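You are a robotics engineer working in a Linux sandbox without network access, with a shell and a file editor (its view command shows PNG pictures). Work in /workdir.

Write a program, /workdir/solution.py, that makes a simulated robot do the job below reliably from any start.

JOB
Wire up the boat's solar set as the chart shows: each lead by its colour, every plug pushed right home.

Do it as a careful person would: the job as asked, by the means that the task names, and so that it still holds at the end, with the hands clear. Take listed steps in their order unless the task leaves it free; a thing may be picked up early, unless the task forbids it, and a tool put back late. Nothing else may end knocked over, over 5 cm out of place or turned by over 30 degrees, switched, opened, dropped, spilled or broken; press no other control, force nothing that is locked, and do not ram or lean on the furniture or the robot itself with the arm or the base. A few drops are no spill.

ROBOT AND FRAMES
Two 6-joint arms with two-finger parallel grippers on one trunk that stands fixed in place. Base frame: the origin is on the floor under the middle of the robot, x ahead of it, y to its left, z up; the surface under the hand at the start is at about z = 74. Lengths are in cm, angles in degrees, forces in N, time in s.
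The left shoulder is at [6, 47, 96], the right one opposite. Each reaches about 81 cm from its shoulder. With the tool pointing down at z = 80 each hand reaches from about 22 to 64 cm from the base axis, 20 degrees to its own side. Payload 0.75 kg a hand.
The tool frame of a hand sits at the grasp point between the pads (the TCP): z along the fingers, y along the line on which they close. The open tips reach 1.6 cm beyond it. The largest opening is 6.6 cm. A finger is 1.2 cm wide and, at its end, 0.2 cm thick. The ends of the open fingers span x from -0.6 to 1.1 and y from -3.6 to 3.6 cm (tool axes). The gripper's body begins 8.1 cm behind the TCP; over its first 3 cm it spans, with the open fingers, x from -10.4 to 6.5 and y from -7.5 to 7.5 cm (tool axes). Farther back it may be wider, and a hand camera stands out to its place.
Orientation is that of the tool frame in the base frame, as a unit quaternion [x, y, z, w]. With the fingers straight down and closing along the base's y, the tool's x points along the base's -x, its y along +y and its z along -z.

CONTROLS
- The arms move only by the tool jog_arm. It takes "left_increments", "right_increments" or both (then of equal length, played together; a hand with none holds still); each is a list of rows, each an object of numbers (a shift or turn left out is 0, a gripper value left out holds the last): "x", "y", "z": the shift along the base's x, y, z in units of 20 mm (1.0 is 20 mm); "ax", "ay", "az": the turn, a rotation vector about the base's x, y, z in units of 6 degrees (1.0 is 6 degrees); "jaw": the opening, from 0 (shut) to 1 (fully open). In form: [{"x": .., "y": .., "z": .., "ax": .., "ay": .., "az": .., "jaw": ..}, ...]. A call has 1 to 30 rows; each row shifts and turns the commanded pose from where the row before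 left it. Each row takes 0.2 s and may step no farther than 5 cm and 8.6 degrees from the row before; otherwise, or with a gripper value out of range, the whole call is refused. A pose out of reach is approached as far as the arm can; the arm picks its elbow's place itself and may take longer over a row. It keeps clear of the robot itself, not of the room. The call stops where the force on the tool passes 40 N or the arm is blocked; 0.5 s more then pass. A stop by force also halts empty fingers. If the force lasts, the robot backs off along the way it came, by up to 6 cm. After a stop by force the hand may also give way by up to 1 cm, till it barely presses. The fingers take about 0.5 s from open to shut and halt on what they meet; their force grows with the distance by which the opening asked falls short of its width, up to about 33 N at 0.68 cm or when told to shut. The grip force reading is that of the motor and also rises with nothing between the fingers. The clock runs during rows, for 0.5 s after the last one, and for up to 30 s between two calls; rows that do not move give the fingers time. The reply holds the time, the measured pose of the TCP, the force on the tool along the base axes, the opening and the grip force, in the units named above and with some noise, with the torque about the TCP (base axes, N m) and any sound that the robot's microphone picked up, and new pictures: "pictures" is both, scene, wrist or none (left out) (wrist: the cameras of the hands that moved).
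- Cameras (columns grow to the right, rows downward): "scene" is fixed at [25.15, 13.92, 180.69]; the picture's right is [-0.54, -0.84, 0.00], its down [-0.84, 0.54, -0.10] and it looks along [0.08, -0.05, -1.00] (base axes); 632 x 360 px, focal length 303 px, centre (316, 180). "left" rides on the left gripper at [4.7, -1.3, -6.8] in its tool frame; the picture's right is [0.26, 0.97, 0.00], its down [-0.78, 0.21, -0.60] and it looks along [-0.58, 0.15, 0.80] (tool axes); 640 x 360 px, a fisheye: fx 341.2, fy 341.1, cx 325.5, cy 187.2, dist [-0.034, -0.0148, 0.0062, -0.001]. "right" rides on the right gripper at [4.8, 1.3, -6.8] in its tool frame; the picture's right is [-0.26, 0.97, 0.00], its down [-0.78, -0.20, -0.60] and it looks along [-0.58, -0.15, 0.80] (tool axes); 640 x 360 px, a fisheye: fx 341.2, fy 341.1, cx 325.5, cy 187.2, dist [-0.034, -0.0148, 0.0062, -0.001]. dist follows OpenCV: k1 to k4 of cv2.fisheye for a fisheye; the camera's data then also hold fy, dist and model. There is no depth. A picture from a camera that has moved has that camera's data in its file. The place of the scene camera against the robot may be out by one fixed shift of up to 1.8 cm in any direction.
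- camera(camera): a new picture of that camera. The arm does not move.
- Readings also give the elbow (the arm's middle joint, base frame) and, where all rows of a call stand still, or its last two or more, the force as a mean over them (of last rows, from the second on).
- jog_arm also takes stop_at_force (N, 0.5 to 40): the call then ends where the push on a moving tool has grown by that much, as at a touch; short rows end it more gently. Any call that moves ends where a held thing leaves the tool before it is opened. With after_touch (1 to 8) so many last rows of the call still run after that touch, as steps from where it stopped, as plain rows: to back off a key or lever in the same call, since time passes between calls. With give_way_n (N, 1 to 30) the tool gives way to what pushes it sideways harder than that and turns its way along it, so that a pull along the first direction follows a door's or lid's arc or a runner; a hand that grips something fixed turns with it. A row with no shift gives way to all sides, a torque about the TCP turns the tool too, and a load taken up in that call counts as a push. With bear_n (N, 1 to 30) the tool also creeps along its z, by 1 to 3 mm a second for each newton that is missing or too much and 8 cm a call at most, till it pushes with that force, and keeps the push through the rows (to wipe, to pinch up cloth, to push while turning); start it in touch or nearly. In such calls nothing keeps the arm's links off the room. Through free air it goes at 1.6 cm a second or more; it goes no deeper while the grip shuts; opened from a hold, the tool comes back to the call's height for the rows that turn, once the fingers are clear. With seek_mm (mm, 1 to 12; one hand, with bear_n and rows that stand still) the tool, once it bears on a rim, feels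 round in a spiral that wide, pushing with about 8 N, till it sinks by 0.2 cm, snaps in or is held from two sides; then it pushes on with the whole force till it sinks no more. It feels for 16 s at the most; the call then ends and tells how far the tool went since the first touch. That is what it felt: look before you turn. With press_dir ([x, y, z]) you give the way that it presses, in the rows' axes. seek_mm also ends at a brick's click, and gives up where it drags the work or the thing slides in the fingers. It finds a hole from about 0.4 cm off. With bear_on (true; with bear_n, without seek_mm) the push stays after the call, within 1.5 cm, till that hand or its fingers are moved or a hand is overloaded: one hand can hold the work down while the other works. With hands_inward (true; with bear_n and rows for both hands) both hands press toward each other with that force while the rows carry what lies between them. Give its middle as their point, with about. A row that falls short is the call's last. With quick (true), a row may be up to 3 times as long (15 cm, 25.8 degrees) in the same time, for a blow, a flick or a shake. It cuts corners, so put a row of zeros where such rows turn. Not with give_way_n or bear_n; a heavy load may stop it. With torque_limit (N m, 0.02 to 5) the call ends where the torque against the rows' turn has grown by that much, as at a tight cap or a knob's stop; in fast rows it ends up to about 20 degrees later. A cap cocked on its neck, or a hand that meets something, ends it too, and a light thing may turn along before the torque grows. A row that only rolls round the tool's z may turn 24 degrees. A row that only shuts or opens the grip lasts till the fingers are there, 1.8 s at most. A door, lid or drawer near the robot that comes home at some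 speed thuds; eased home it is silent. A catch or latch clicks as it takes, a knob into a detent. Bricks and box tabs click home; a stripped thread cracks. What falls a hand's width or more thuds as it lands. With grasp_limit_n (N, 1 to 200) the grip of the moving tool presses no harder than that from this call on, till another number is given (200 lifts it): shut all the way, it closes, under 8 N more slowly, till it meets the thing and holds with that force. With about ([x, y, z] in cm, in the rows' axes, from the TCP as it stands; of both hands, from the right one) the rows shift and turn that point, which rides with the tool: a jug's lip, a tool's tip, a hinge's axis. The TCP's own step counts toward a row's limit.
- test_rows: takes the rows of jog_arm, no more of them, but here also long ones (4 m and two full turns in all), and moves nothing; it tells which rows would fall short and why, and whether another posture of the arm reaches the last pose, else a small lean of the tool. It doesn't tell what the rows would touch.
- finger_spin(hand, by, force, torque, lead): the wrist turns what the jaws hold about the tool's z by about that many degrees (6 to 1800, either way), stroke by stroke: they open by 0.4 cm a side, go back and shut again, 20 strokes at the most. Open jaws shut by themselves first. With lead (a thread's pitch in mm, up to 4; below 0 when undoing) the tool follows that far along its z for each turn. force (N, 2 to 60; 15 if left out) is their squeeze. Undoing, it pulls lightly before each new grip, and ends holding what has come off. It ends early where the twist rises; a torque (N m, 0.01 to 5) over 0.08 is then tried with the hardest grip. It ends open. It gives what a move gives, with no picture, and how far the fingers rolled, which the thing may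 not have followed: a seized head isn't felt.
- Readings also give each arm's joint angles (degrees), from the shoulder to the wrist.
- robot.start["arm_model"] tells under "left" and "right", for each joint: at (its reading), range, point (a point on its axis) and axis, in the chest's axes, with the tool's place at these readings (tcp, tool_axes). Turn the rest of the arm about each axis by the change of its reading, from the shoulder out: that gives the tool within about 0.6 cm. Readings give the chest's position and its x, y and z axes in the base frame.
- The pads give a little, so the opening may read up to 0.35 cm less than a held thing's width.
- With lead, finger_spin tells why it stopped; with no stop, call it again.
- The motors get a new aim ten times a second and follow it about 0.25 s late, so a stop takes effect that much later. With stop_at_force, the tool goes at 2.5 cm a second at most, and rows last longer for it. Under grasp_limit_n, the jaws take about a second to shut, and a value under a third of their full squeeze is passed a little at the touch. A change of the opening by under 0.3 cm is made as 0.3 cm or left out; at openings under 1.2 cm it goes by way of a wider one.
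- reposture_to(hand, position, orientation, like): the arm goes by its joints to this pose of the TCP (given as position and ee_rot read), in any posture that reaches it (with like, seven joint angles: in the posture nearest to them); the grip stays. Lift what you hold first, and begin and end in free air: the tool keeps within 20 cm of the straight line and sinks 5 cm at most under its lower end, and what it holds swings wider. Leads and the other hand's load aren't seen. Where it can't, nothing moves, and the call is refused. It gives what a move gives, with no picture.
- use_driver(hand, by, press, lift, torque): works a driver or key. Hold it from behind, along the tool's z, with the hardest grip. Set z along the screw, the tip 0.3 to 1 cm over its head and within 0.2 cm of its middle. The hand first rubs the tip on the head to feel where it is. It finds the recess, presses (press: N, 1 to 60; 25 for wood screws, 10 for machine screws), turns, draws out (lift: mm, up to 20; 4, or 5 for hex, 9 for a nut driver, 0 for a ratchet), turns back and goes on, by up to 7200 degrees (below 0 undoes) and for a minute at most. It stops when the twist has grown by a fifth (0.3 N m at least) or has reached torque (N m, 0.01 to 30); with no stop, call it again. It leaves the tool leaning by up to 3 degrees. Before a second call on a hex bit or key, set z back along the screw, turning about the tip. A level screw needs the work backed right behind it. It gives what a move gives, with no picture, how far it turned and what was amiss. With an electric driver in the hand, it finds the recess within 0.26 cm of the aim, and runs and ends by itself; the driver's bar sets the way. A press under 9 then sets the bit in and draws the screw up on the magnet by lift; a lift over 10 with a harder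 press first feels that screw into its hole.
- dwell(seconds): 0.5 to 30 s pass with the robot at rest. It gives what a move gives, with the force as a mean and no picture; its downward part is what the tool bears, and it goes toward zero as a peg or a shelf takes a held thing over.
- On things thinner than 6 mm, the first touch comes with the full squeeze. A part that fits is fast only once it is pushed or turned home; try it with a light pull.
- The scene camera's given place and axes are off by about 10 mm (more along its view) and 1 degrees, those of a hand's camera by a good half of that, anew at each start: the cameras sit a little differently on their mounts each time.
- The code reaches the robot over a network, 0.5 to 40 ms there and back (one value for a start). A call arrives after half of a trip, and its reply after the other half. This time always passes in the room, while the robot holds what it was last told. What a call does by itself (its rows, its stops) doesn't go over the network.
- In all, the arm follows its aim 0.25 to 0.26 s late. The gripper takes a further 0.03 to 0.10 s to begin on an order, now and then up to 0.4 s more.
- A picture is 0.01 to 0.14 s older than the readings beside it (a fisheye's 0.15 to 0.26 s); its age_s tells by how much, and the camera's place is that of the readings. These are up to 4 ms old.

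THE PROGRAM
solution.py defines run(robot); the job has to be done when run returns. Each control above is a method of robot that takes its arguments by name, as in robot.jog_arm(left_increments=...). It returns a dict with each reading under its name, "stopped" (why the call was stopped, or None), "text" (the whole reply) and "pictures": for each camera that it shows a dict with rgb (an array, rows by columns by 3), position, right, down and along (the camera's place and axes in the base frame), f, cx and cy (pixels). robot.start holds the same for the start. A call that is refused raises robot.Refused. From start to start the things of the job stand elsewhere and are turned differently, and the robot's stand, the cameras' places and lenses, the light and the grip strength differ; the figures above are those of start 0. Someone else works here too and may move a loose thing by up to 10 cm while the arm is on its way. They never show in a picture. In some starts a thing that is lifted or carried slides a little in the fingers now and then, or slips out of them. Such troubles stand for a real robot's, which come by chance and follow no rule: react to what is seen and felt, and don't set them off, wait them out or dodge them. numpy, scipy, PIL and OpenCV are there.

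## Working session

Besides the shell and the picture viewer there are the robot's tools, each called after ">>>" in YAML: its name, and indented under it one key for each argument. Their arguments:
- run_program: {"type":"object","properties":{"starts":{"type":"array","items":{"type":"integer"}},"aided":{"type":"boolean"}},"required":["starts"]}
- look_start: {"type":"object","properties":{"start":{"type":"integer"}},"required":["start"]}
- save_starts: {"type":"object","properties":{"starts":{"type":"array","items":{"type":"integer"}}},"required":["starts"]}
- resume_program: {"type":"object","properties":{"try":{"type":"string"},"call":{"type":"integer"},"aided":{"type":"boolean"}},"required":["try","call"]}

Start 0 reads:
time: 0.0
left_position: [39.9, 31.99, 106.49]
left_ee_rot: [0.001, 1.0, 0.003, -0.01]
left_force: [0.3, 0.1, -0.1]
left_torque: [0.01, 0.01, -0.01]
left_opening: 6.59
left_grip_force: 0.1
left_joint angles: [23.9, 3.0, 0.0, 85.5, 0.1, 92.8, 23.8]
left_elbow: [12.91, 43.97, 125.69]
right_position: [33.84, -9.74, 103.46]
right_ee_rot: [-0.003, 1.0, -0.009, -0.008]
right_force: [1.1, -0.8, 0.4]
right_torque: [0.0, 0.02, -0.01]
right_opening: 6.59
right_grip_force: 0.0
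right_joint angles: [53.2, 22.7, 0.0, 63.3, 0.1, 95.3, 52.8]
right_elbow: [16.2, -33.3, 121.4]
chest position: [-0.01, -0.0, 96.01]
chest axes: [[1.0, -0.0002, 0.0], [0.0002, 1.0, 0.0], [0.0, 0.0, 1.0]]
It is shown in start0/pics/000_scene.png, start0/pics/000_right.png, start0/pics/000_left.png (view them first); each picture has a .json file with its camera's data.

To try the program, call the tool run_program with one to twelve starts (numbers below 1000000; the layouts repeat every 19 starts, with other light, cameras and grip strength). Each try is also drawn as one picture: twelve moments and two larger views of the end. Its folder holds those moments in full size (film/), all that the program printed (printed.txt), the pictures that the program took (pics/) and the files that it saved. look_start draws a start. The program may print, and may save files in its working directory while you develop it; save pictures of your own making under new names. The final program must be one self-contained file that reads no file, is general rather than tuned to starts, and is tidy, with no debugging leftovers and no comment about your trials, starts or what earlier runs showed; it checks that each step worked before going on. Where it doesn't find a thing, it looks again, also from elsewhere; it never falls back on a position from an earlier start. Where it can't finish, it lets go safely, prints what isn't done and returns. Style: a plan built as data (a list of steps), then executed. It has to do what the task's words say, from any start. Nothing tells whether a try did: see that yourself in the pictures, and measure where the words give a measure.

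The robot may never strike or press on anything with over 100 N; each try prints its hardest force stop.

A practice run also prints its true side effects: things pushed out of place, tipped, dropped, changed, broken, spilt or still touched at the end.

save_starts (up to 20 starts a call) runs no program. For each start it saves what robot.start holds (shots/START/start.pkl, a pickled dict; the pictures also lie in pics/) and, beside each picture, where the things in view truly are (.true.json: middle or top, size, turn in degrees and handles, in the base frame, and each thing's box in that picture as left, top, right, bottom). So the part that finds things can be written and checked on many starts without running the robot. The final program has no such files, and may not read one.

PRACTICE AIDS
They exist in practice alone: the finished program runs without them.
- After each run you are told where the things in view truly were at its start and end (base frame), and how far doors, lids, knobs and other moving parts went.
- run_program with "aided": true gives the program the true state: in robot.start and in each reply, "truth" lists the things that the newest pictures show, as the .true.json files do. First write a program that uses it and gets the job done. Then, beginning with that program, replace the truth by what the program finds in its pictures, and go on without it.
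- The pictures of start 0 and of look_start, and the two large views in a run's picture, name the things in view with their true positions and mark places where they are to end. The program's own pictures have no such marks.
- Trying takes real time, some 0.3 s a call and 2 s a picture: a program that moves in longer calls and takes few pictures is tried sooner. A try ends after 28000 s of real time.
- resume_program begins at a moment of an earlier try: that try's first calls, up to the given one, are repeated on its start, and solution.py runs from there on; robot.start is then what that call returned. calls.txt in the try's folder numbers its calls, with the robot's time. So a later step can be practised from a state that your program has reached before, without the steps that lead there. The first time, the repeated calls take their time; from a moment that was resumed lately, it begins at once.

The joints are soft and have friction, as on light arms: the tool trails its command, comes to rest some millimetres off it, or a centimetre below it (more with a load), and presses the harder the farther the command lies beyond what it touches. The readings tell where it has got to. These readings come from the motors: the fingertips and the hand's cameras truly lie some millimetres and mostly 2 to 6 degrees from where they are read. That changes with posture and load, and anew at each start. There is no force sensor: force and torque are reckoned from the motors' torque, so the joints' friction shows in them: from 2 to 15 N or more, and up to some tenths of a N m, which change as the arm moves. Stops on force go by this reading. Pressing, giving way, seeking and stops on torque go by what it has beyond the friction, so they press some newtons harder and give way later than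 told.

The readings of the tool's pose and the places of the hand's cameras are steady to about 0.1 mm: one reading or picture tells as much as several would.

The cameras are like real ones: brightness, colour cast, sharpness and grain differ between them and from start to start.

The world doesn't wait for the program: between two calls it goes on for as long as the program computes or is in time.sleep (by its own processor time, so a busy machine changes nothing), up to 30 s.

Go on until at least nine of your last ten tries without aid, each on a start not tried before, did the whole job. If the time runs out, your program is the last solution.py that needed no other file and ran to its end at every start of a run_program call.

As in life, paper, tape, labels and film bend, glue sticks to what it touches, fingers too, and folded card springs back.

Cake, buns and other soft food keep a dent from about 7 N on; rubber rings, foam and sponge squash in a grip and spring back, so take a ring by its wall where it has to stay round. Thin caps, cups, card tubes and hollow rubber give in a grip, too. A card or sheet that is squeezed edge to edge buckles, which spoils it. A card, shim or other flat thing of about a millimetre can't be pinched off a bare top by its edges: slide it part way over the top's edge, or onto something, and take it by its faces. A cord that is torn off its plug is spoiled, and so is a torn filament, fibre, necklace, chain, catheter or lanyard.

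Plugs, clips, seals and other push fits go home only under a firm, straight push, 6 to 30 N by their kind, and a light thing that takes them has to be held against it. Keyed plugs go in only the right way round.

```bash
cd /workdir; ls -laR . | head -50; cat start0/pics/*.json; nproc; free -g; python3 -c "import cv2, numpy, scipy; print(cv2.__version__, numpy.__version__, scipy.__version__)"; pip list 2>/dev/null
```

```text
.:
total 16
drwxr-xr-x  4 agent agent 4096 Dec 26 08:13 .
drwxr-xr-x 22 root  root  4096 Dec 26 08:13 ..
drwxr-xr-x  2 agent agent 4096 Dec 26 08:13 pics
drwxr-xr-x  3 agent agent 4096 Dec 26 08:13 start0

./pics:
total 8
drwxr-xr-x 2 agent agent 4096 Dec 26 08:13 .
drwxr-xr-x 4 agent agent 4096 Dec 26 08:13 ..

./start0:
total 12
drwxr-xr-x 3 agent agent 4096 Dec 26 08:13 .
drwxr-xr-x 4 agent agent 4096 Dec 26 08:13 ..
drwxr-xr-x 2 agent agent 4096 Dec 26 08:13 pics

./start0/pics:
total 1080
drwxr-xr-x 2 agent agent   4096 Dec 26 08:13 .
drwxr-xr-x 3 agent agent   4096 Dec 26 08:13 ..
-rw-r--r-- 1 agent agent    272 Jan  1  1970 000_left.json
-rw-r--r-- 1 agent agent 334691 Jan  1  1970 000_left.png
-rw-r--r-- 1 agent agent    269 Jan  1  1970 000_right.json
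-rw-r--r-- 1 agent agent 345974 Jan  1  1970 000_right.png
-rw-r--r-- 1 agent agent    195 Jan  1  1970 000_scene.json
-rw-r--r-- 1 agent agent 400922 Jan  1  1970 000_scene.png
{"position": [35.23, 30.68, 113.36], "right": [-0.2552, 0.9669, 0.0128], "down": [0.7879, 0.2001, 0.5824], "along": [0.5605, 0.1587, -0.8128], "f": 341.2, "cx": 325.5, "cy": 187.2, "fy": 341.1, "dist": [-0.034, -0.0148, 0.0062, -0.001], "model": "fisheye", "age_s": 0.167}{"position": [29.29, -8.37, 110.22], "right": [0.25, 0.9679, -0.0216], "down": [0.7865, -0.19, 0.5876], "along": [0.5647, -0.164, -0.8089], "f": 341.2, "cx": 325.5, "cy": 187.2, "fy": 341.1, "dist": [-0.034, -0.0148, 0.0062, -0.001], "model": "fisheye", "age_s": 0.231}{"position": [25.15, 13.92, 180.69], "right": [-0.5428, -0.8399, 0.0], "down": [-0.836, 0.5403, -0.0957], "along": [0.0804, -0.052, -0.9954], "f": 303.4, "cx": 316.0, "cy": 180.0, "age_s": 0.036}2
               total        used        free      shared  buff/cache   available
Mem:               3           0           3           0           0           3
Swap:              0           0           0
4.12.0 2.3.5 1.16.1
```

View /workdir/start0/pics/000_scene.png

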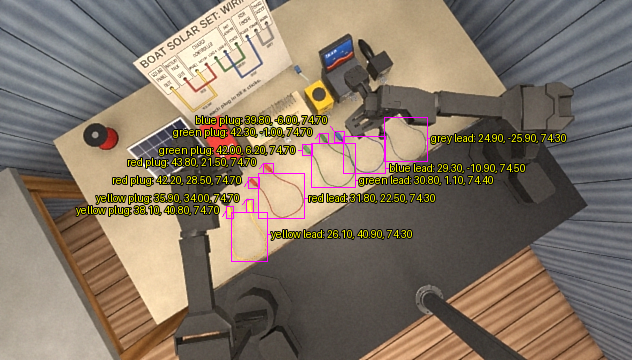

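View /workdir/start0/pics/000_right.png

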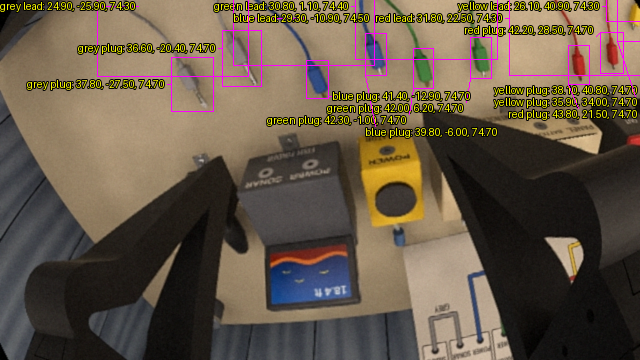

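View /workdir/start0/pics/000_left.png

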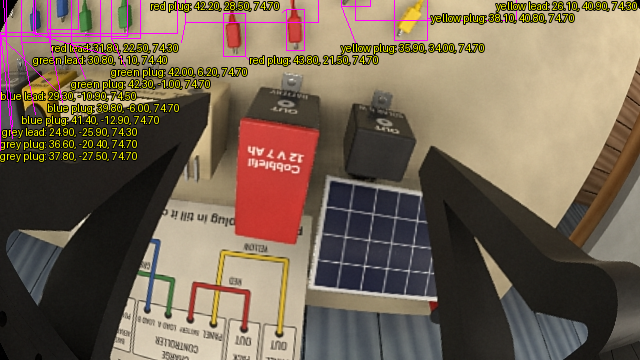

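>>> save_starts:
  starts: [0,1,2,3,4,5,6,7,8,9,10,11,12,13,14,15,16,17,18]

```text
shots/0: start.pkl, pics/000_scene.true.json, pics/000_right.true.json, pics/000_left.true.json
shots/1: start.pkl, pics/000_scene.true.json, pics/000_right.true.json, pics/000_left.true.json
shots/2: start.pkl, pics/000_scene.true.json, pics/000_right.true.json, pics/000_left.true.json
shots/3: start.pkl, pics/000_scene.true.json, pics/000_right.true.json, pics/000_left.true.json
shots/4: start.pkl, pics/000_scene.true.json, pics/000_right.true.json, pics/000_left.true.json
shots/5: start.pkl, pics/000_scene.true.json, pics/000_right.true.json, pics/000_left.true.json
shots/6: start.pkl, pics/000_scene.true.json, pics/000_right.true.json, pics/000_left.true.json
shots/7: start.pkl, pics/000_scene.true.json, pics/000_right.true.json, pics/000_left.true.json
shots/8: start.pkl, pics/000_scene.true.json, pics/000_right.true.json, pics/000_left.true.json
shots/9: start.pkl, pics/000_scene.true.json, pics/000_right.true.json, pics/000_left.true.json
shots/10: start.pkl, pics/000_scene.true.json, pics/000_right.true.json, pics/000_left.true.json
shots/11: start.pkl, pics/000_scene.true.json, pics/000_right.true.json, pics/000_left.true.json
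shots/12: start.pkl, pics/000_scene.true.json, pics/000_right.true.json, pics/000_left.true.json
shots/13: start.pkl, pics/000_scene.true.json, pics/000_right.true.json, pics/000_left.true.json
shots/14: start.pkl, pics/000_scene.true.json, pics/000_right.true.json, pics/000_left.true.json
shots/15: start.pkl, pics/000_scene.true.json, pics/000_right.true.json, pics/000_left.true.json
shots/16: start.pkl, pics/000_scene.true.json, pics/000_right.true.json, pics/000_left.true.json
shots/17: start.pkl, pics/000_scene.true.json, pics/000_right.true.json, pics/000_left.true.json
shots/18: start.pkl, pics/000_scene.true.json, pics/000_right.true.json, pics/000_left.true.json
```

```bash
cd /workdir; ls shots/0 shots/0/pics; cat shots/0/pics/000_scene.true.json; echo; cat shots/0/pics/000_left.true.json; python3 -c "
import pickle
d=pickle.load(open('shots/0/start.pkl','rb'))
for k,v in d.items():
    if k=='pictures':
        for c,p in v.items(): print(c,{a:(b if a!='rgb' else b.shape) for a,b in p.items()})
    else: print(k,repr(v))
"
```

```text
shots/0:
pics
start.pkl

shots/0/pics:
000_left.json
000_left.png
000_left.true.json
000_right.json
000_right.png
000_right.true.json
000_scene.json
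000_scene.png
000_scene.true.json
{"time_s": 0.0, "things": [{"name": "yellow lead", "centre": [26.1, 40.9, 74.3], "corners": [[35.9, 41.5, 74.7], [22.9, 47.0, 74.2], [19.8, 37.7, 74.2], [33.8, 34.7, 74.7]], "top_z": 74.7, "box": [231, 212, 267, 261]}, {"name": "yellow plug", "centre": [38.1, 40.8, 74.7], "size": [1.5, 1.5, 5.0], "yaw": -108.0, "tilt": 90, "foot_top_z": [74.0, 75.5], "box": [226, 206, 233, 218]}, {"name": "yellow plug", "centre": [35.9, 34.0, 74.7], "size": [1.5, 1.5, 5.0], "yaw": -108.0, "tilt": 90, "foot_top_z": [74.0, 75.5], "box": [246, 199, 253, 212]}, {"name": "red lead", "centre": [31.8, 22.5, 74.3], "corners": [[41.6, 21.0, 74.7], [39.9, 28.0, 74.7], [26.8, 27.2, 74.2], [26.4, 17.8, 74.2]], "top_z": 74.7, "box": [258, 173, 304, 218]}, {"name": "red plug", "centre": [42.2, 28.5, 74.7], "size": [1.5, 1.5, 5.0], "yaw": -77.0, "tilt": 90, "foot_top_z": [74.0, 75.5], "box": [248, 177, 259, 188]}, {"name": "red plug", "centre": [43.8, 21.5, 74.7], "size": [1.5, 1.5, 5.0], "yaw": -77.0, "tilt": 90, "foot_top_z": [74.0, 75.5], "box": [263, 163, 273, 173]}, {"name": "green lead", "centre": [30.8, 1.1, 74.4], "corners": [[40.0, -1.3, 74.7], [39.7, 5.9, 74.7], [24.8, 4.2, 74.2], [25.7, -3.6, 74.2]], "top_z": 74.7, "box": [311, 143, 355, 187]}, {"name": "green plug", "centre": [42.0, 6.2, 74.7], "size": [1.5, 1.5, 5.0], "yaw": -82.0, "tilt": 90, "foot_top_z": [74.0, 75.5], "box": [302, 144, 312, 155]}, {"name": "green plug", "centre": [42.3, -1.0, 74.7], "size": [1.5, 1.5, 5.0], "yaw": -82.0, "tilt": 90, "foot_top_z": [74.0, 75.5], "box": [319, 133, 328, 143]}, {"name": "blue lead", "centre": [29.3, -10.9, 74.5], "corners": [[39.1, -13.2, 74.7], [37.5, -6.3, 74.7], [23.3, -7.8, 74.8], [25.8, -16.6, 74.2]], "top_z": 74.9, "box": [343, 136, 385, 173]}, {"name":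 "blue plug", "centre": [39.8, -6.0, 74.7], "size": [1.5, 1.5, 5.0], "yaw": -84.0, "tilt": 90, "foot_top_z": [74.0, 75.5], "box": [334, 131, 344, 142]}, {"name": "blue plug", "centre": [41.4, -12.9, 74.7], "size": [1.5, 1.5, 5.0], "yaw": -83.0, "tilt": 90, "foot_top_z": [74.0, 75.5]}, {"name": "grey lead", "centre": [24.9, -25.9, 74.3], "corners": [[34.5, -28.0, 74.7], [33.4, -20.9, 74.7], [19.1, -22.4, 74.2], [20.8, -31.3, 74.2]], "top_z": 74.7, "box": [384, 117, 427, 161]}, {"name": "grey plug", "centre": [36.6, -20.4, 74.7], "size": [1.5, 1.5, 7.0], "yaw": -81.0, "tilt": 90, "foot_top_z": [74.0, 75.5]}, {"name": "grey plug", "centre": [37.8, -27.5, 74.7], "size": [1.5, 1.5, 7.0], "yaw": -81.0, "tilt": 90, "foot_top_z": [74.0, 75.5]}]}
{"time_s": 0.0, "things": [{"name": "yellow lead", "centre": [26.1, 40.9, 74.3], "corners": [[35.9, 41.5, 74.7], [22.9, 47.0, 74.2], [19.8, 37.7, 74.2], [33.8, 34.7, 74.7]], "top_z": 74.7, "box": [355, -132, 516, 20]}, {"name": "yellow plug", "centre": [38.1, 40.8, 74.7], "size": [1.5, 1.5, 5.0], "yaw": -108.0, "tilt": 90, "foot_top_z": [74.0, 75.5], "box": [394, -1, 427, 40]}, {"name": "yellow plug", "centre": [35.9, 34.0, 74.7], "size": [1.5, 1.5, 5.0], "yaw": -108.0, "tilt": 90, "foot_top_z": [74.0, 75.5], "box": [341, -32, 370, 6]}, {"name": "red lead", "centre": [31.8, 22.5, 74.3], "corners": [[41.6, 21.0, 74.7], [39.9, 28.0, 74.7], [26.8, 27.2, 74.2], [26.4, 17.8, 74.2]], "top_z": 74.7, "box": [185, -117, 318, 22]}, {"name": "red plug", "centre": [42.2, 28.5, 74.7], "size": [1.5, 1.5, 5.0], "yaw": -77.0, "tilt": 90, "foot_top_z": [74.0, 75.5], "box": [286, 9, 304, 50]}, {"name": "red plug", "centre": [43.8, 21.5, 74.7], "size": [1.5, 1.5, 5.0], "yaw": -77.0, "tilt": 90, "foot_top_z": [74.0, 75.5], "box": [223, 13, 245, 56]}, {"name":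 "green lead", "centre": [30.8, 1.1, 74.4], "corners": [[40.0, -1.3, 74.7], [39.7, 5.9, 74.7], [24.8, 4.2, 74.2], [25.7, -3.6, 74.2]], "top_z": 74.7, "box": [33, -129, 177, 33]}, {"name": "green plug", "centre": [42.0, 6.2, 74.7], "size": [1.5, 1.5, 5.0], "yaw": -82.0, "tilt": 90, "foot_top_z": [74.0, 75.5], "box": [111, -6, 140, 38]}, {"name": "green plug", "centre": [42.3, -1.0, 74.7], "size": [1.5, 1.5, 5.0], "yaw": -82.0, "tilt": 90, "foot_top_z": [74.0, 75.5], "box": [71, -2, 100, 42]}, {"name": "blue lead", "centre": [29.3, -10.9, 74.5], "corners": [[39.1, -13.2, 74.7], [37.5, -6.3, 74.7], [23.3, -7.8, 74.8], [25.8, -16.6, 74.2]], "top_z": 74.9, "box": [-14, -133, 127, 36]}, {"name": "blue plug", "centre": [39.8, -6.0, 74.7], "size": [1.5, 1.5, 5.0], "yaw": -84.0, "tilt": 90, "foot_top_z": [74.0, 75.5], "box": [47, -17, 78, 29]}, {"name": "blue plug", "centre": [41.4, -12.9, 74.7], "size": [1.5, 1.5, 5.0], "yaw": -83.0, "tilt": 90, "foot_top_z": [74.0, 75.5], "box": [21, -3, 50, 42]}, {"name": "grey lead", "centre": [24.9, -25.9, 74.3], "corners": [[34.5, -28.0, 74.7], [33.4, -20.9, 74.7], [19.1, -22.4, 74.2], [20.8, -31.3, 74.2]], "top_z": 74.7, "box": [2, -45, 23, -14]}, {"name": "grey plug", "centre": [36.6, -20.4, 74.7], "size": [1.5, 1.5, 7.0], "yaw": -81.0, "tilt": 90, "foot_top_z": [74.0, 75.5], "box": [-10, -37, 35, 32]}, {"name": "grey plug", "centre": [37.8, -27.5, 74.7], "size": [1.5, 1.5, 7.0], "yaw": -81.0, "tilt": 90, "foot_top_z": [74.0, 75.5], "box": [-16, -6, 6, 35]}]}stopped None
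text 'time: 0.0\nleft_position: [39.9, 31.99, 106.49]\nleft_ee_rot: [0.001, 1.0, 0.003, -0.01]\nleft_force: [0.3, 0.1, -0.1]\nleft_torque: [0.01, 0.01, -0.01]\nleft_opening: 6.59\nleft_grip_force: 0.1\nleft_joint angles: [23.9, 3.0, 0.0, 85.5, 0.1, 92.8, 23.8]\nleft_elbow: [12.91, 43.97, 125.69]\nright_position: [33.84, -9.74, 103.46]\nright_ee_rot: [-0.003, 1.0, -0.009, -0.008]\nright_force: [1.1, -0.8, 0.4]\nright_torque: [0.0, 0.02, -0.01]\nright_opening: 6.59\nright_grip_force: 0.0\nright_joint angles: [53.2, 22.7, 0.0, 63.3, 0.1, 95.3, 52.8]\nright_elbow: [16.2, -33.3, 121.4]\nchest position: [-0.01, -0.0, 96.01]\nchest axes: [[1.0, -0.0002, 0.0], [0.0002, 1.0, 0.0], [0.0, 0.0, 1.0]]'
time 0.0
left_position [39.9, 31.99, 106.49]
left_ee_rot [0.001, 1.0, 0.003, -0.01]
left_force [0.3, 0.1, -0.1]
left_torque [0.01, 0.01, -0.01]
left_opening 6.59
left_grip_force 0.1
left_joint angles [23.9, 3.0, 0.0, 85.5, 0.1, 92.8, 23.8]
left_elbow [12.91, 43.97, 125.69]
right_position [33.84, -9.74, 103.46]
right_ee_rot [-0.003, 1.0, -0.009, -0.008]
right_force [1.1, -0.8, 0.4]
right_torque [0.0, 0.02, -0.01]
right_opening 6.59
right_grip_force 0.0
right_joint angles [53.2, 22.7, 0.0, 63.3, 0.1, 95.3, 52.8]
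right_elbow [16.2, -33.3, 121.4]
chest position [-0.01, -0.0, 96.01]
chest axes [[1.0, -0.0002, 0.0], [0.0002, 1.0, 0.0], [0.0, 0.0, 1.0]]
scene {'position': array([ 25.15,  13.92, 180.69]), 'right': array([-0.5428, -0.8399,  0.    ]), 'down': array([-0.836 ,  0.5403, -0.0957]), 'along': array([ 0.0804, -0.052 , -0.9954]), 'f': 303.4, 'cx': 316.0, 'cy': 180.0, 'age_s': 0.036, 'rgb': (360, 632, 3)}
right {'position': array([ 29.29,  -8.37, 110.22]), 'right': array([ 0.25  ,  0.9679, -0.0216]), 'down': array([ 0.7865, -0.19  ,  0.5876]), 'along': array([ 0.5647, -0.164 , -0.8089]), 'f': 341.2, 'cx': 325.5, 'cy': 187.2, 'fy': 341.1, 'dist': array([-0.034 , -0.0148,  0.0062, -0.001 ]), 'model': 'fisheye', 'age_s': 0.231, 'rgb': (360, 640, 3)}
left {'position': array([ 35.23,  30.68, 113.36]), 'right': array([-0.2552,  0.9669,  0.0128]), 'down': array([0.7879, 0.2001, 0.5824]), 'along': array([ 0.5605,  0.1587, -0.8128]), 'f': 341.2, 'cx': 325.5, 'cy': 187.2, 'fy': 341.1, 'dist': array([-0.034 , -0.0148,  0.0062, -0.001 ]), 'model': 'fisheye', 'age_s': 0.167, 'rgb': (360, 640, 3)}
arm_model {'left': {'at': [23.85, 2.97, 0.0, 85.51, 0.07, 92.76, 23.77], 'range': [[-175.0, 175.0], [-104.0, 70.0], [0.0, 0.0], [2.0, 178.0], [-175.0, 175.0], [-105.0, 126.0], [-175.0, 175.0]], 'point': [[6.0, 47.0, -4.8], [6.0, 47.0, 0.0], [6.0, 47.0, 0.0], [12.86, 43.97, 29.65], [31.14, 35.88, 30.19], [40.29, 31.84, 30.45], [40.07, 31.92, 19.98]], 'axis': [[0.0, 0.0, -1.0], [0.4044, 0.9146, 0.0], [0.0, 0.0, 0.0], [0.4044, 0.9146, 0.0], [-0.9143, 0.4042, -0.0267], [0.4044, 0.9146, -0.0013], [0.0202, -0.0075, 0.9998]], 'slides': [False, False, False, False, False, False, False], 'tcp': [39.89, 31.99, 10.48], 'tool_axes': [[-0.9998, 0.0007, 0.0194], [0.0008, 1.0, 0.0075], [-0.0194, 0.0075, -0.9998]]},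 'right': {'at': [53.2, 22.73, 0.0, 63.32, 0.09, 95.33, 52.84], 'range': [[-175.0, 175.0], [-104.0, 70.0], [0.0, 0.0], [2.0, 178.0], [-175.0, 175.0], [-105.0, 126.0], [-175.0, 175.0]], 'point': [[6.0, -47.0, -4.81], [6.0, -47.0, 0.0], [6.0, -47.0, 0.0], [16.23, -33.32, 25.37], [28.19, -17.35, 26.75], [34.16, -9.36, 27.44], [34.0, -9.55, 16.97]], 'axis': [[0.0, 0.0, 1.0], [-0.8007, 0.5991, 0.0], [0.0, 0.0, 0.0], [-0.8007, 0.5991, 0.0], [0.5977, 0.7988, 0.069], [-0.8007, 0.599, 0.0015], [-0.0156, -0.0183, -0.9997]], 'slides': [False, False, False, False, False, False, False], 'tcp': [33.86, -9.72, 7.47], 'tool_axes': [[-0.9999, -0.0054, 0.0149], [-0.0057, 0.9998, -0.0182], [-0.0148, -0.0183, -0.9997]]}}
```

```bash
cd /workdir; mkdir -p v; python3 -c "
import cv2,numpy as np
for s in [0,1]:
    im=cv2.imread(f'shots/{s}/pics/000_scene.png')
    cv2.imwrite(f'v/s{s}.png',cv2.resize(im,None,fx=3,fy=3,interpolation=cv2.INTER_CUBIC))
"
```

```text
(no output)
```

View /workdir/v/s0.png

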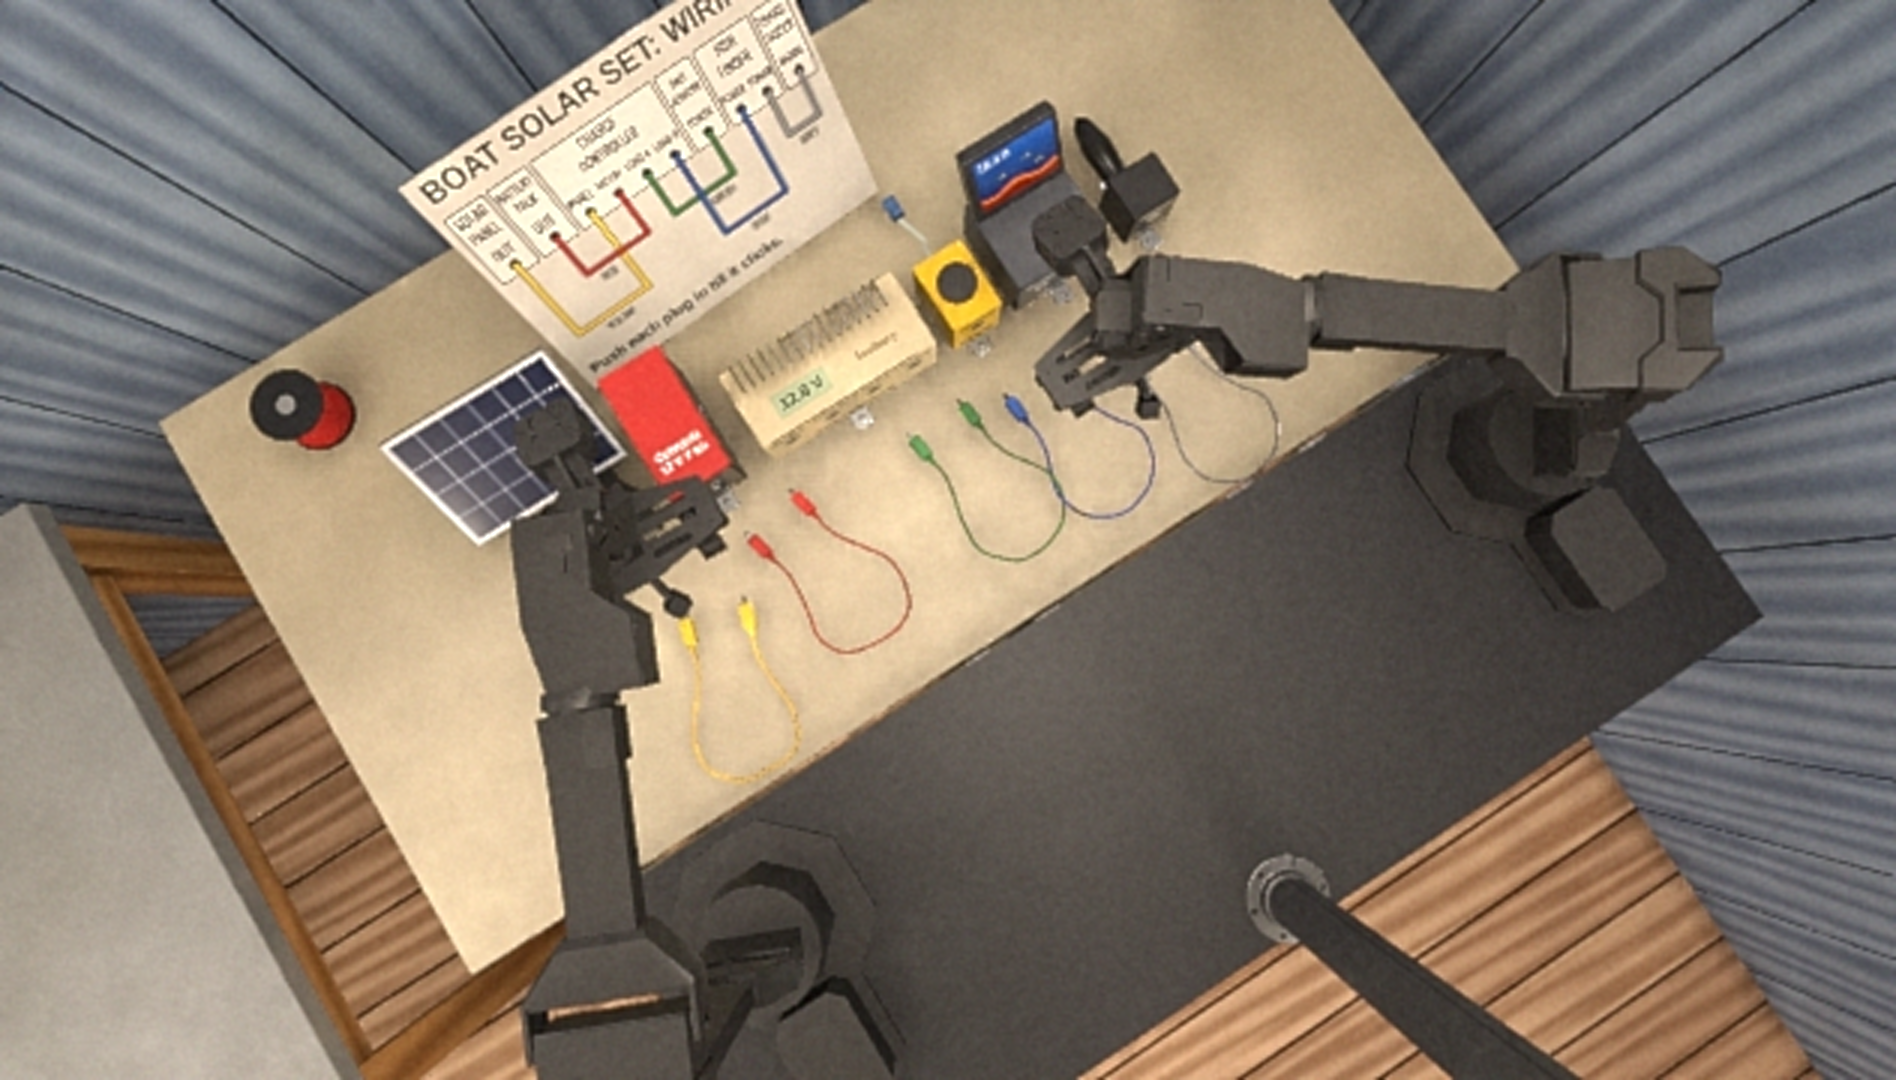

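```bash
cd /workdir; python3 -c "
import cv2,numpy as np
def t(s):
    im=cv2.imread(f'shots/{s}/pics/000_scene.png')
    im=cv2.resize(im,None,fx=1.5,fy=1.5,interpolation=cv2.INTER_CUBIC)
    cv2.putText(im,str(s),(10,30),0,1,(0,255,255),2); return im
for k,ss in enumerate([[1,2,3,4,5,6],[7,8,9,10,11,12],[13,14,15,16,17,18]]):
    cv2.imwrite(f'v/m{k}.png',np.vstack([np.hstack([t(ss[2*i]),t(ss[2*i+1])]) for i in range(3)]))
"
```

```text
(no output)
```

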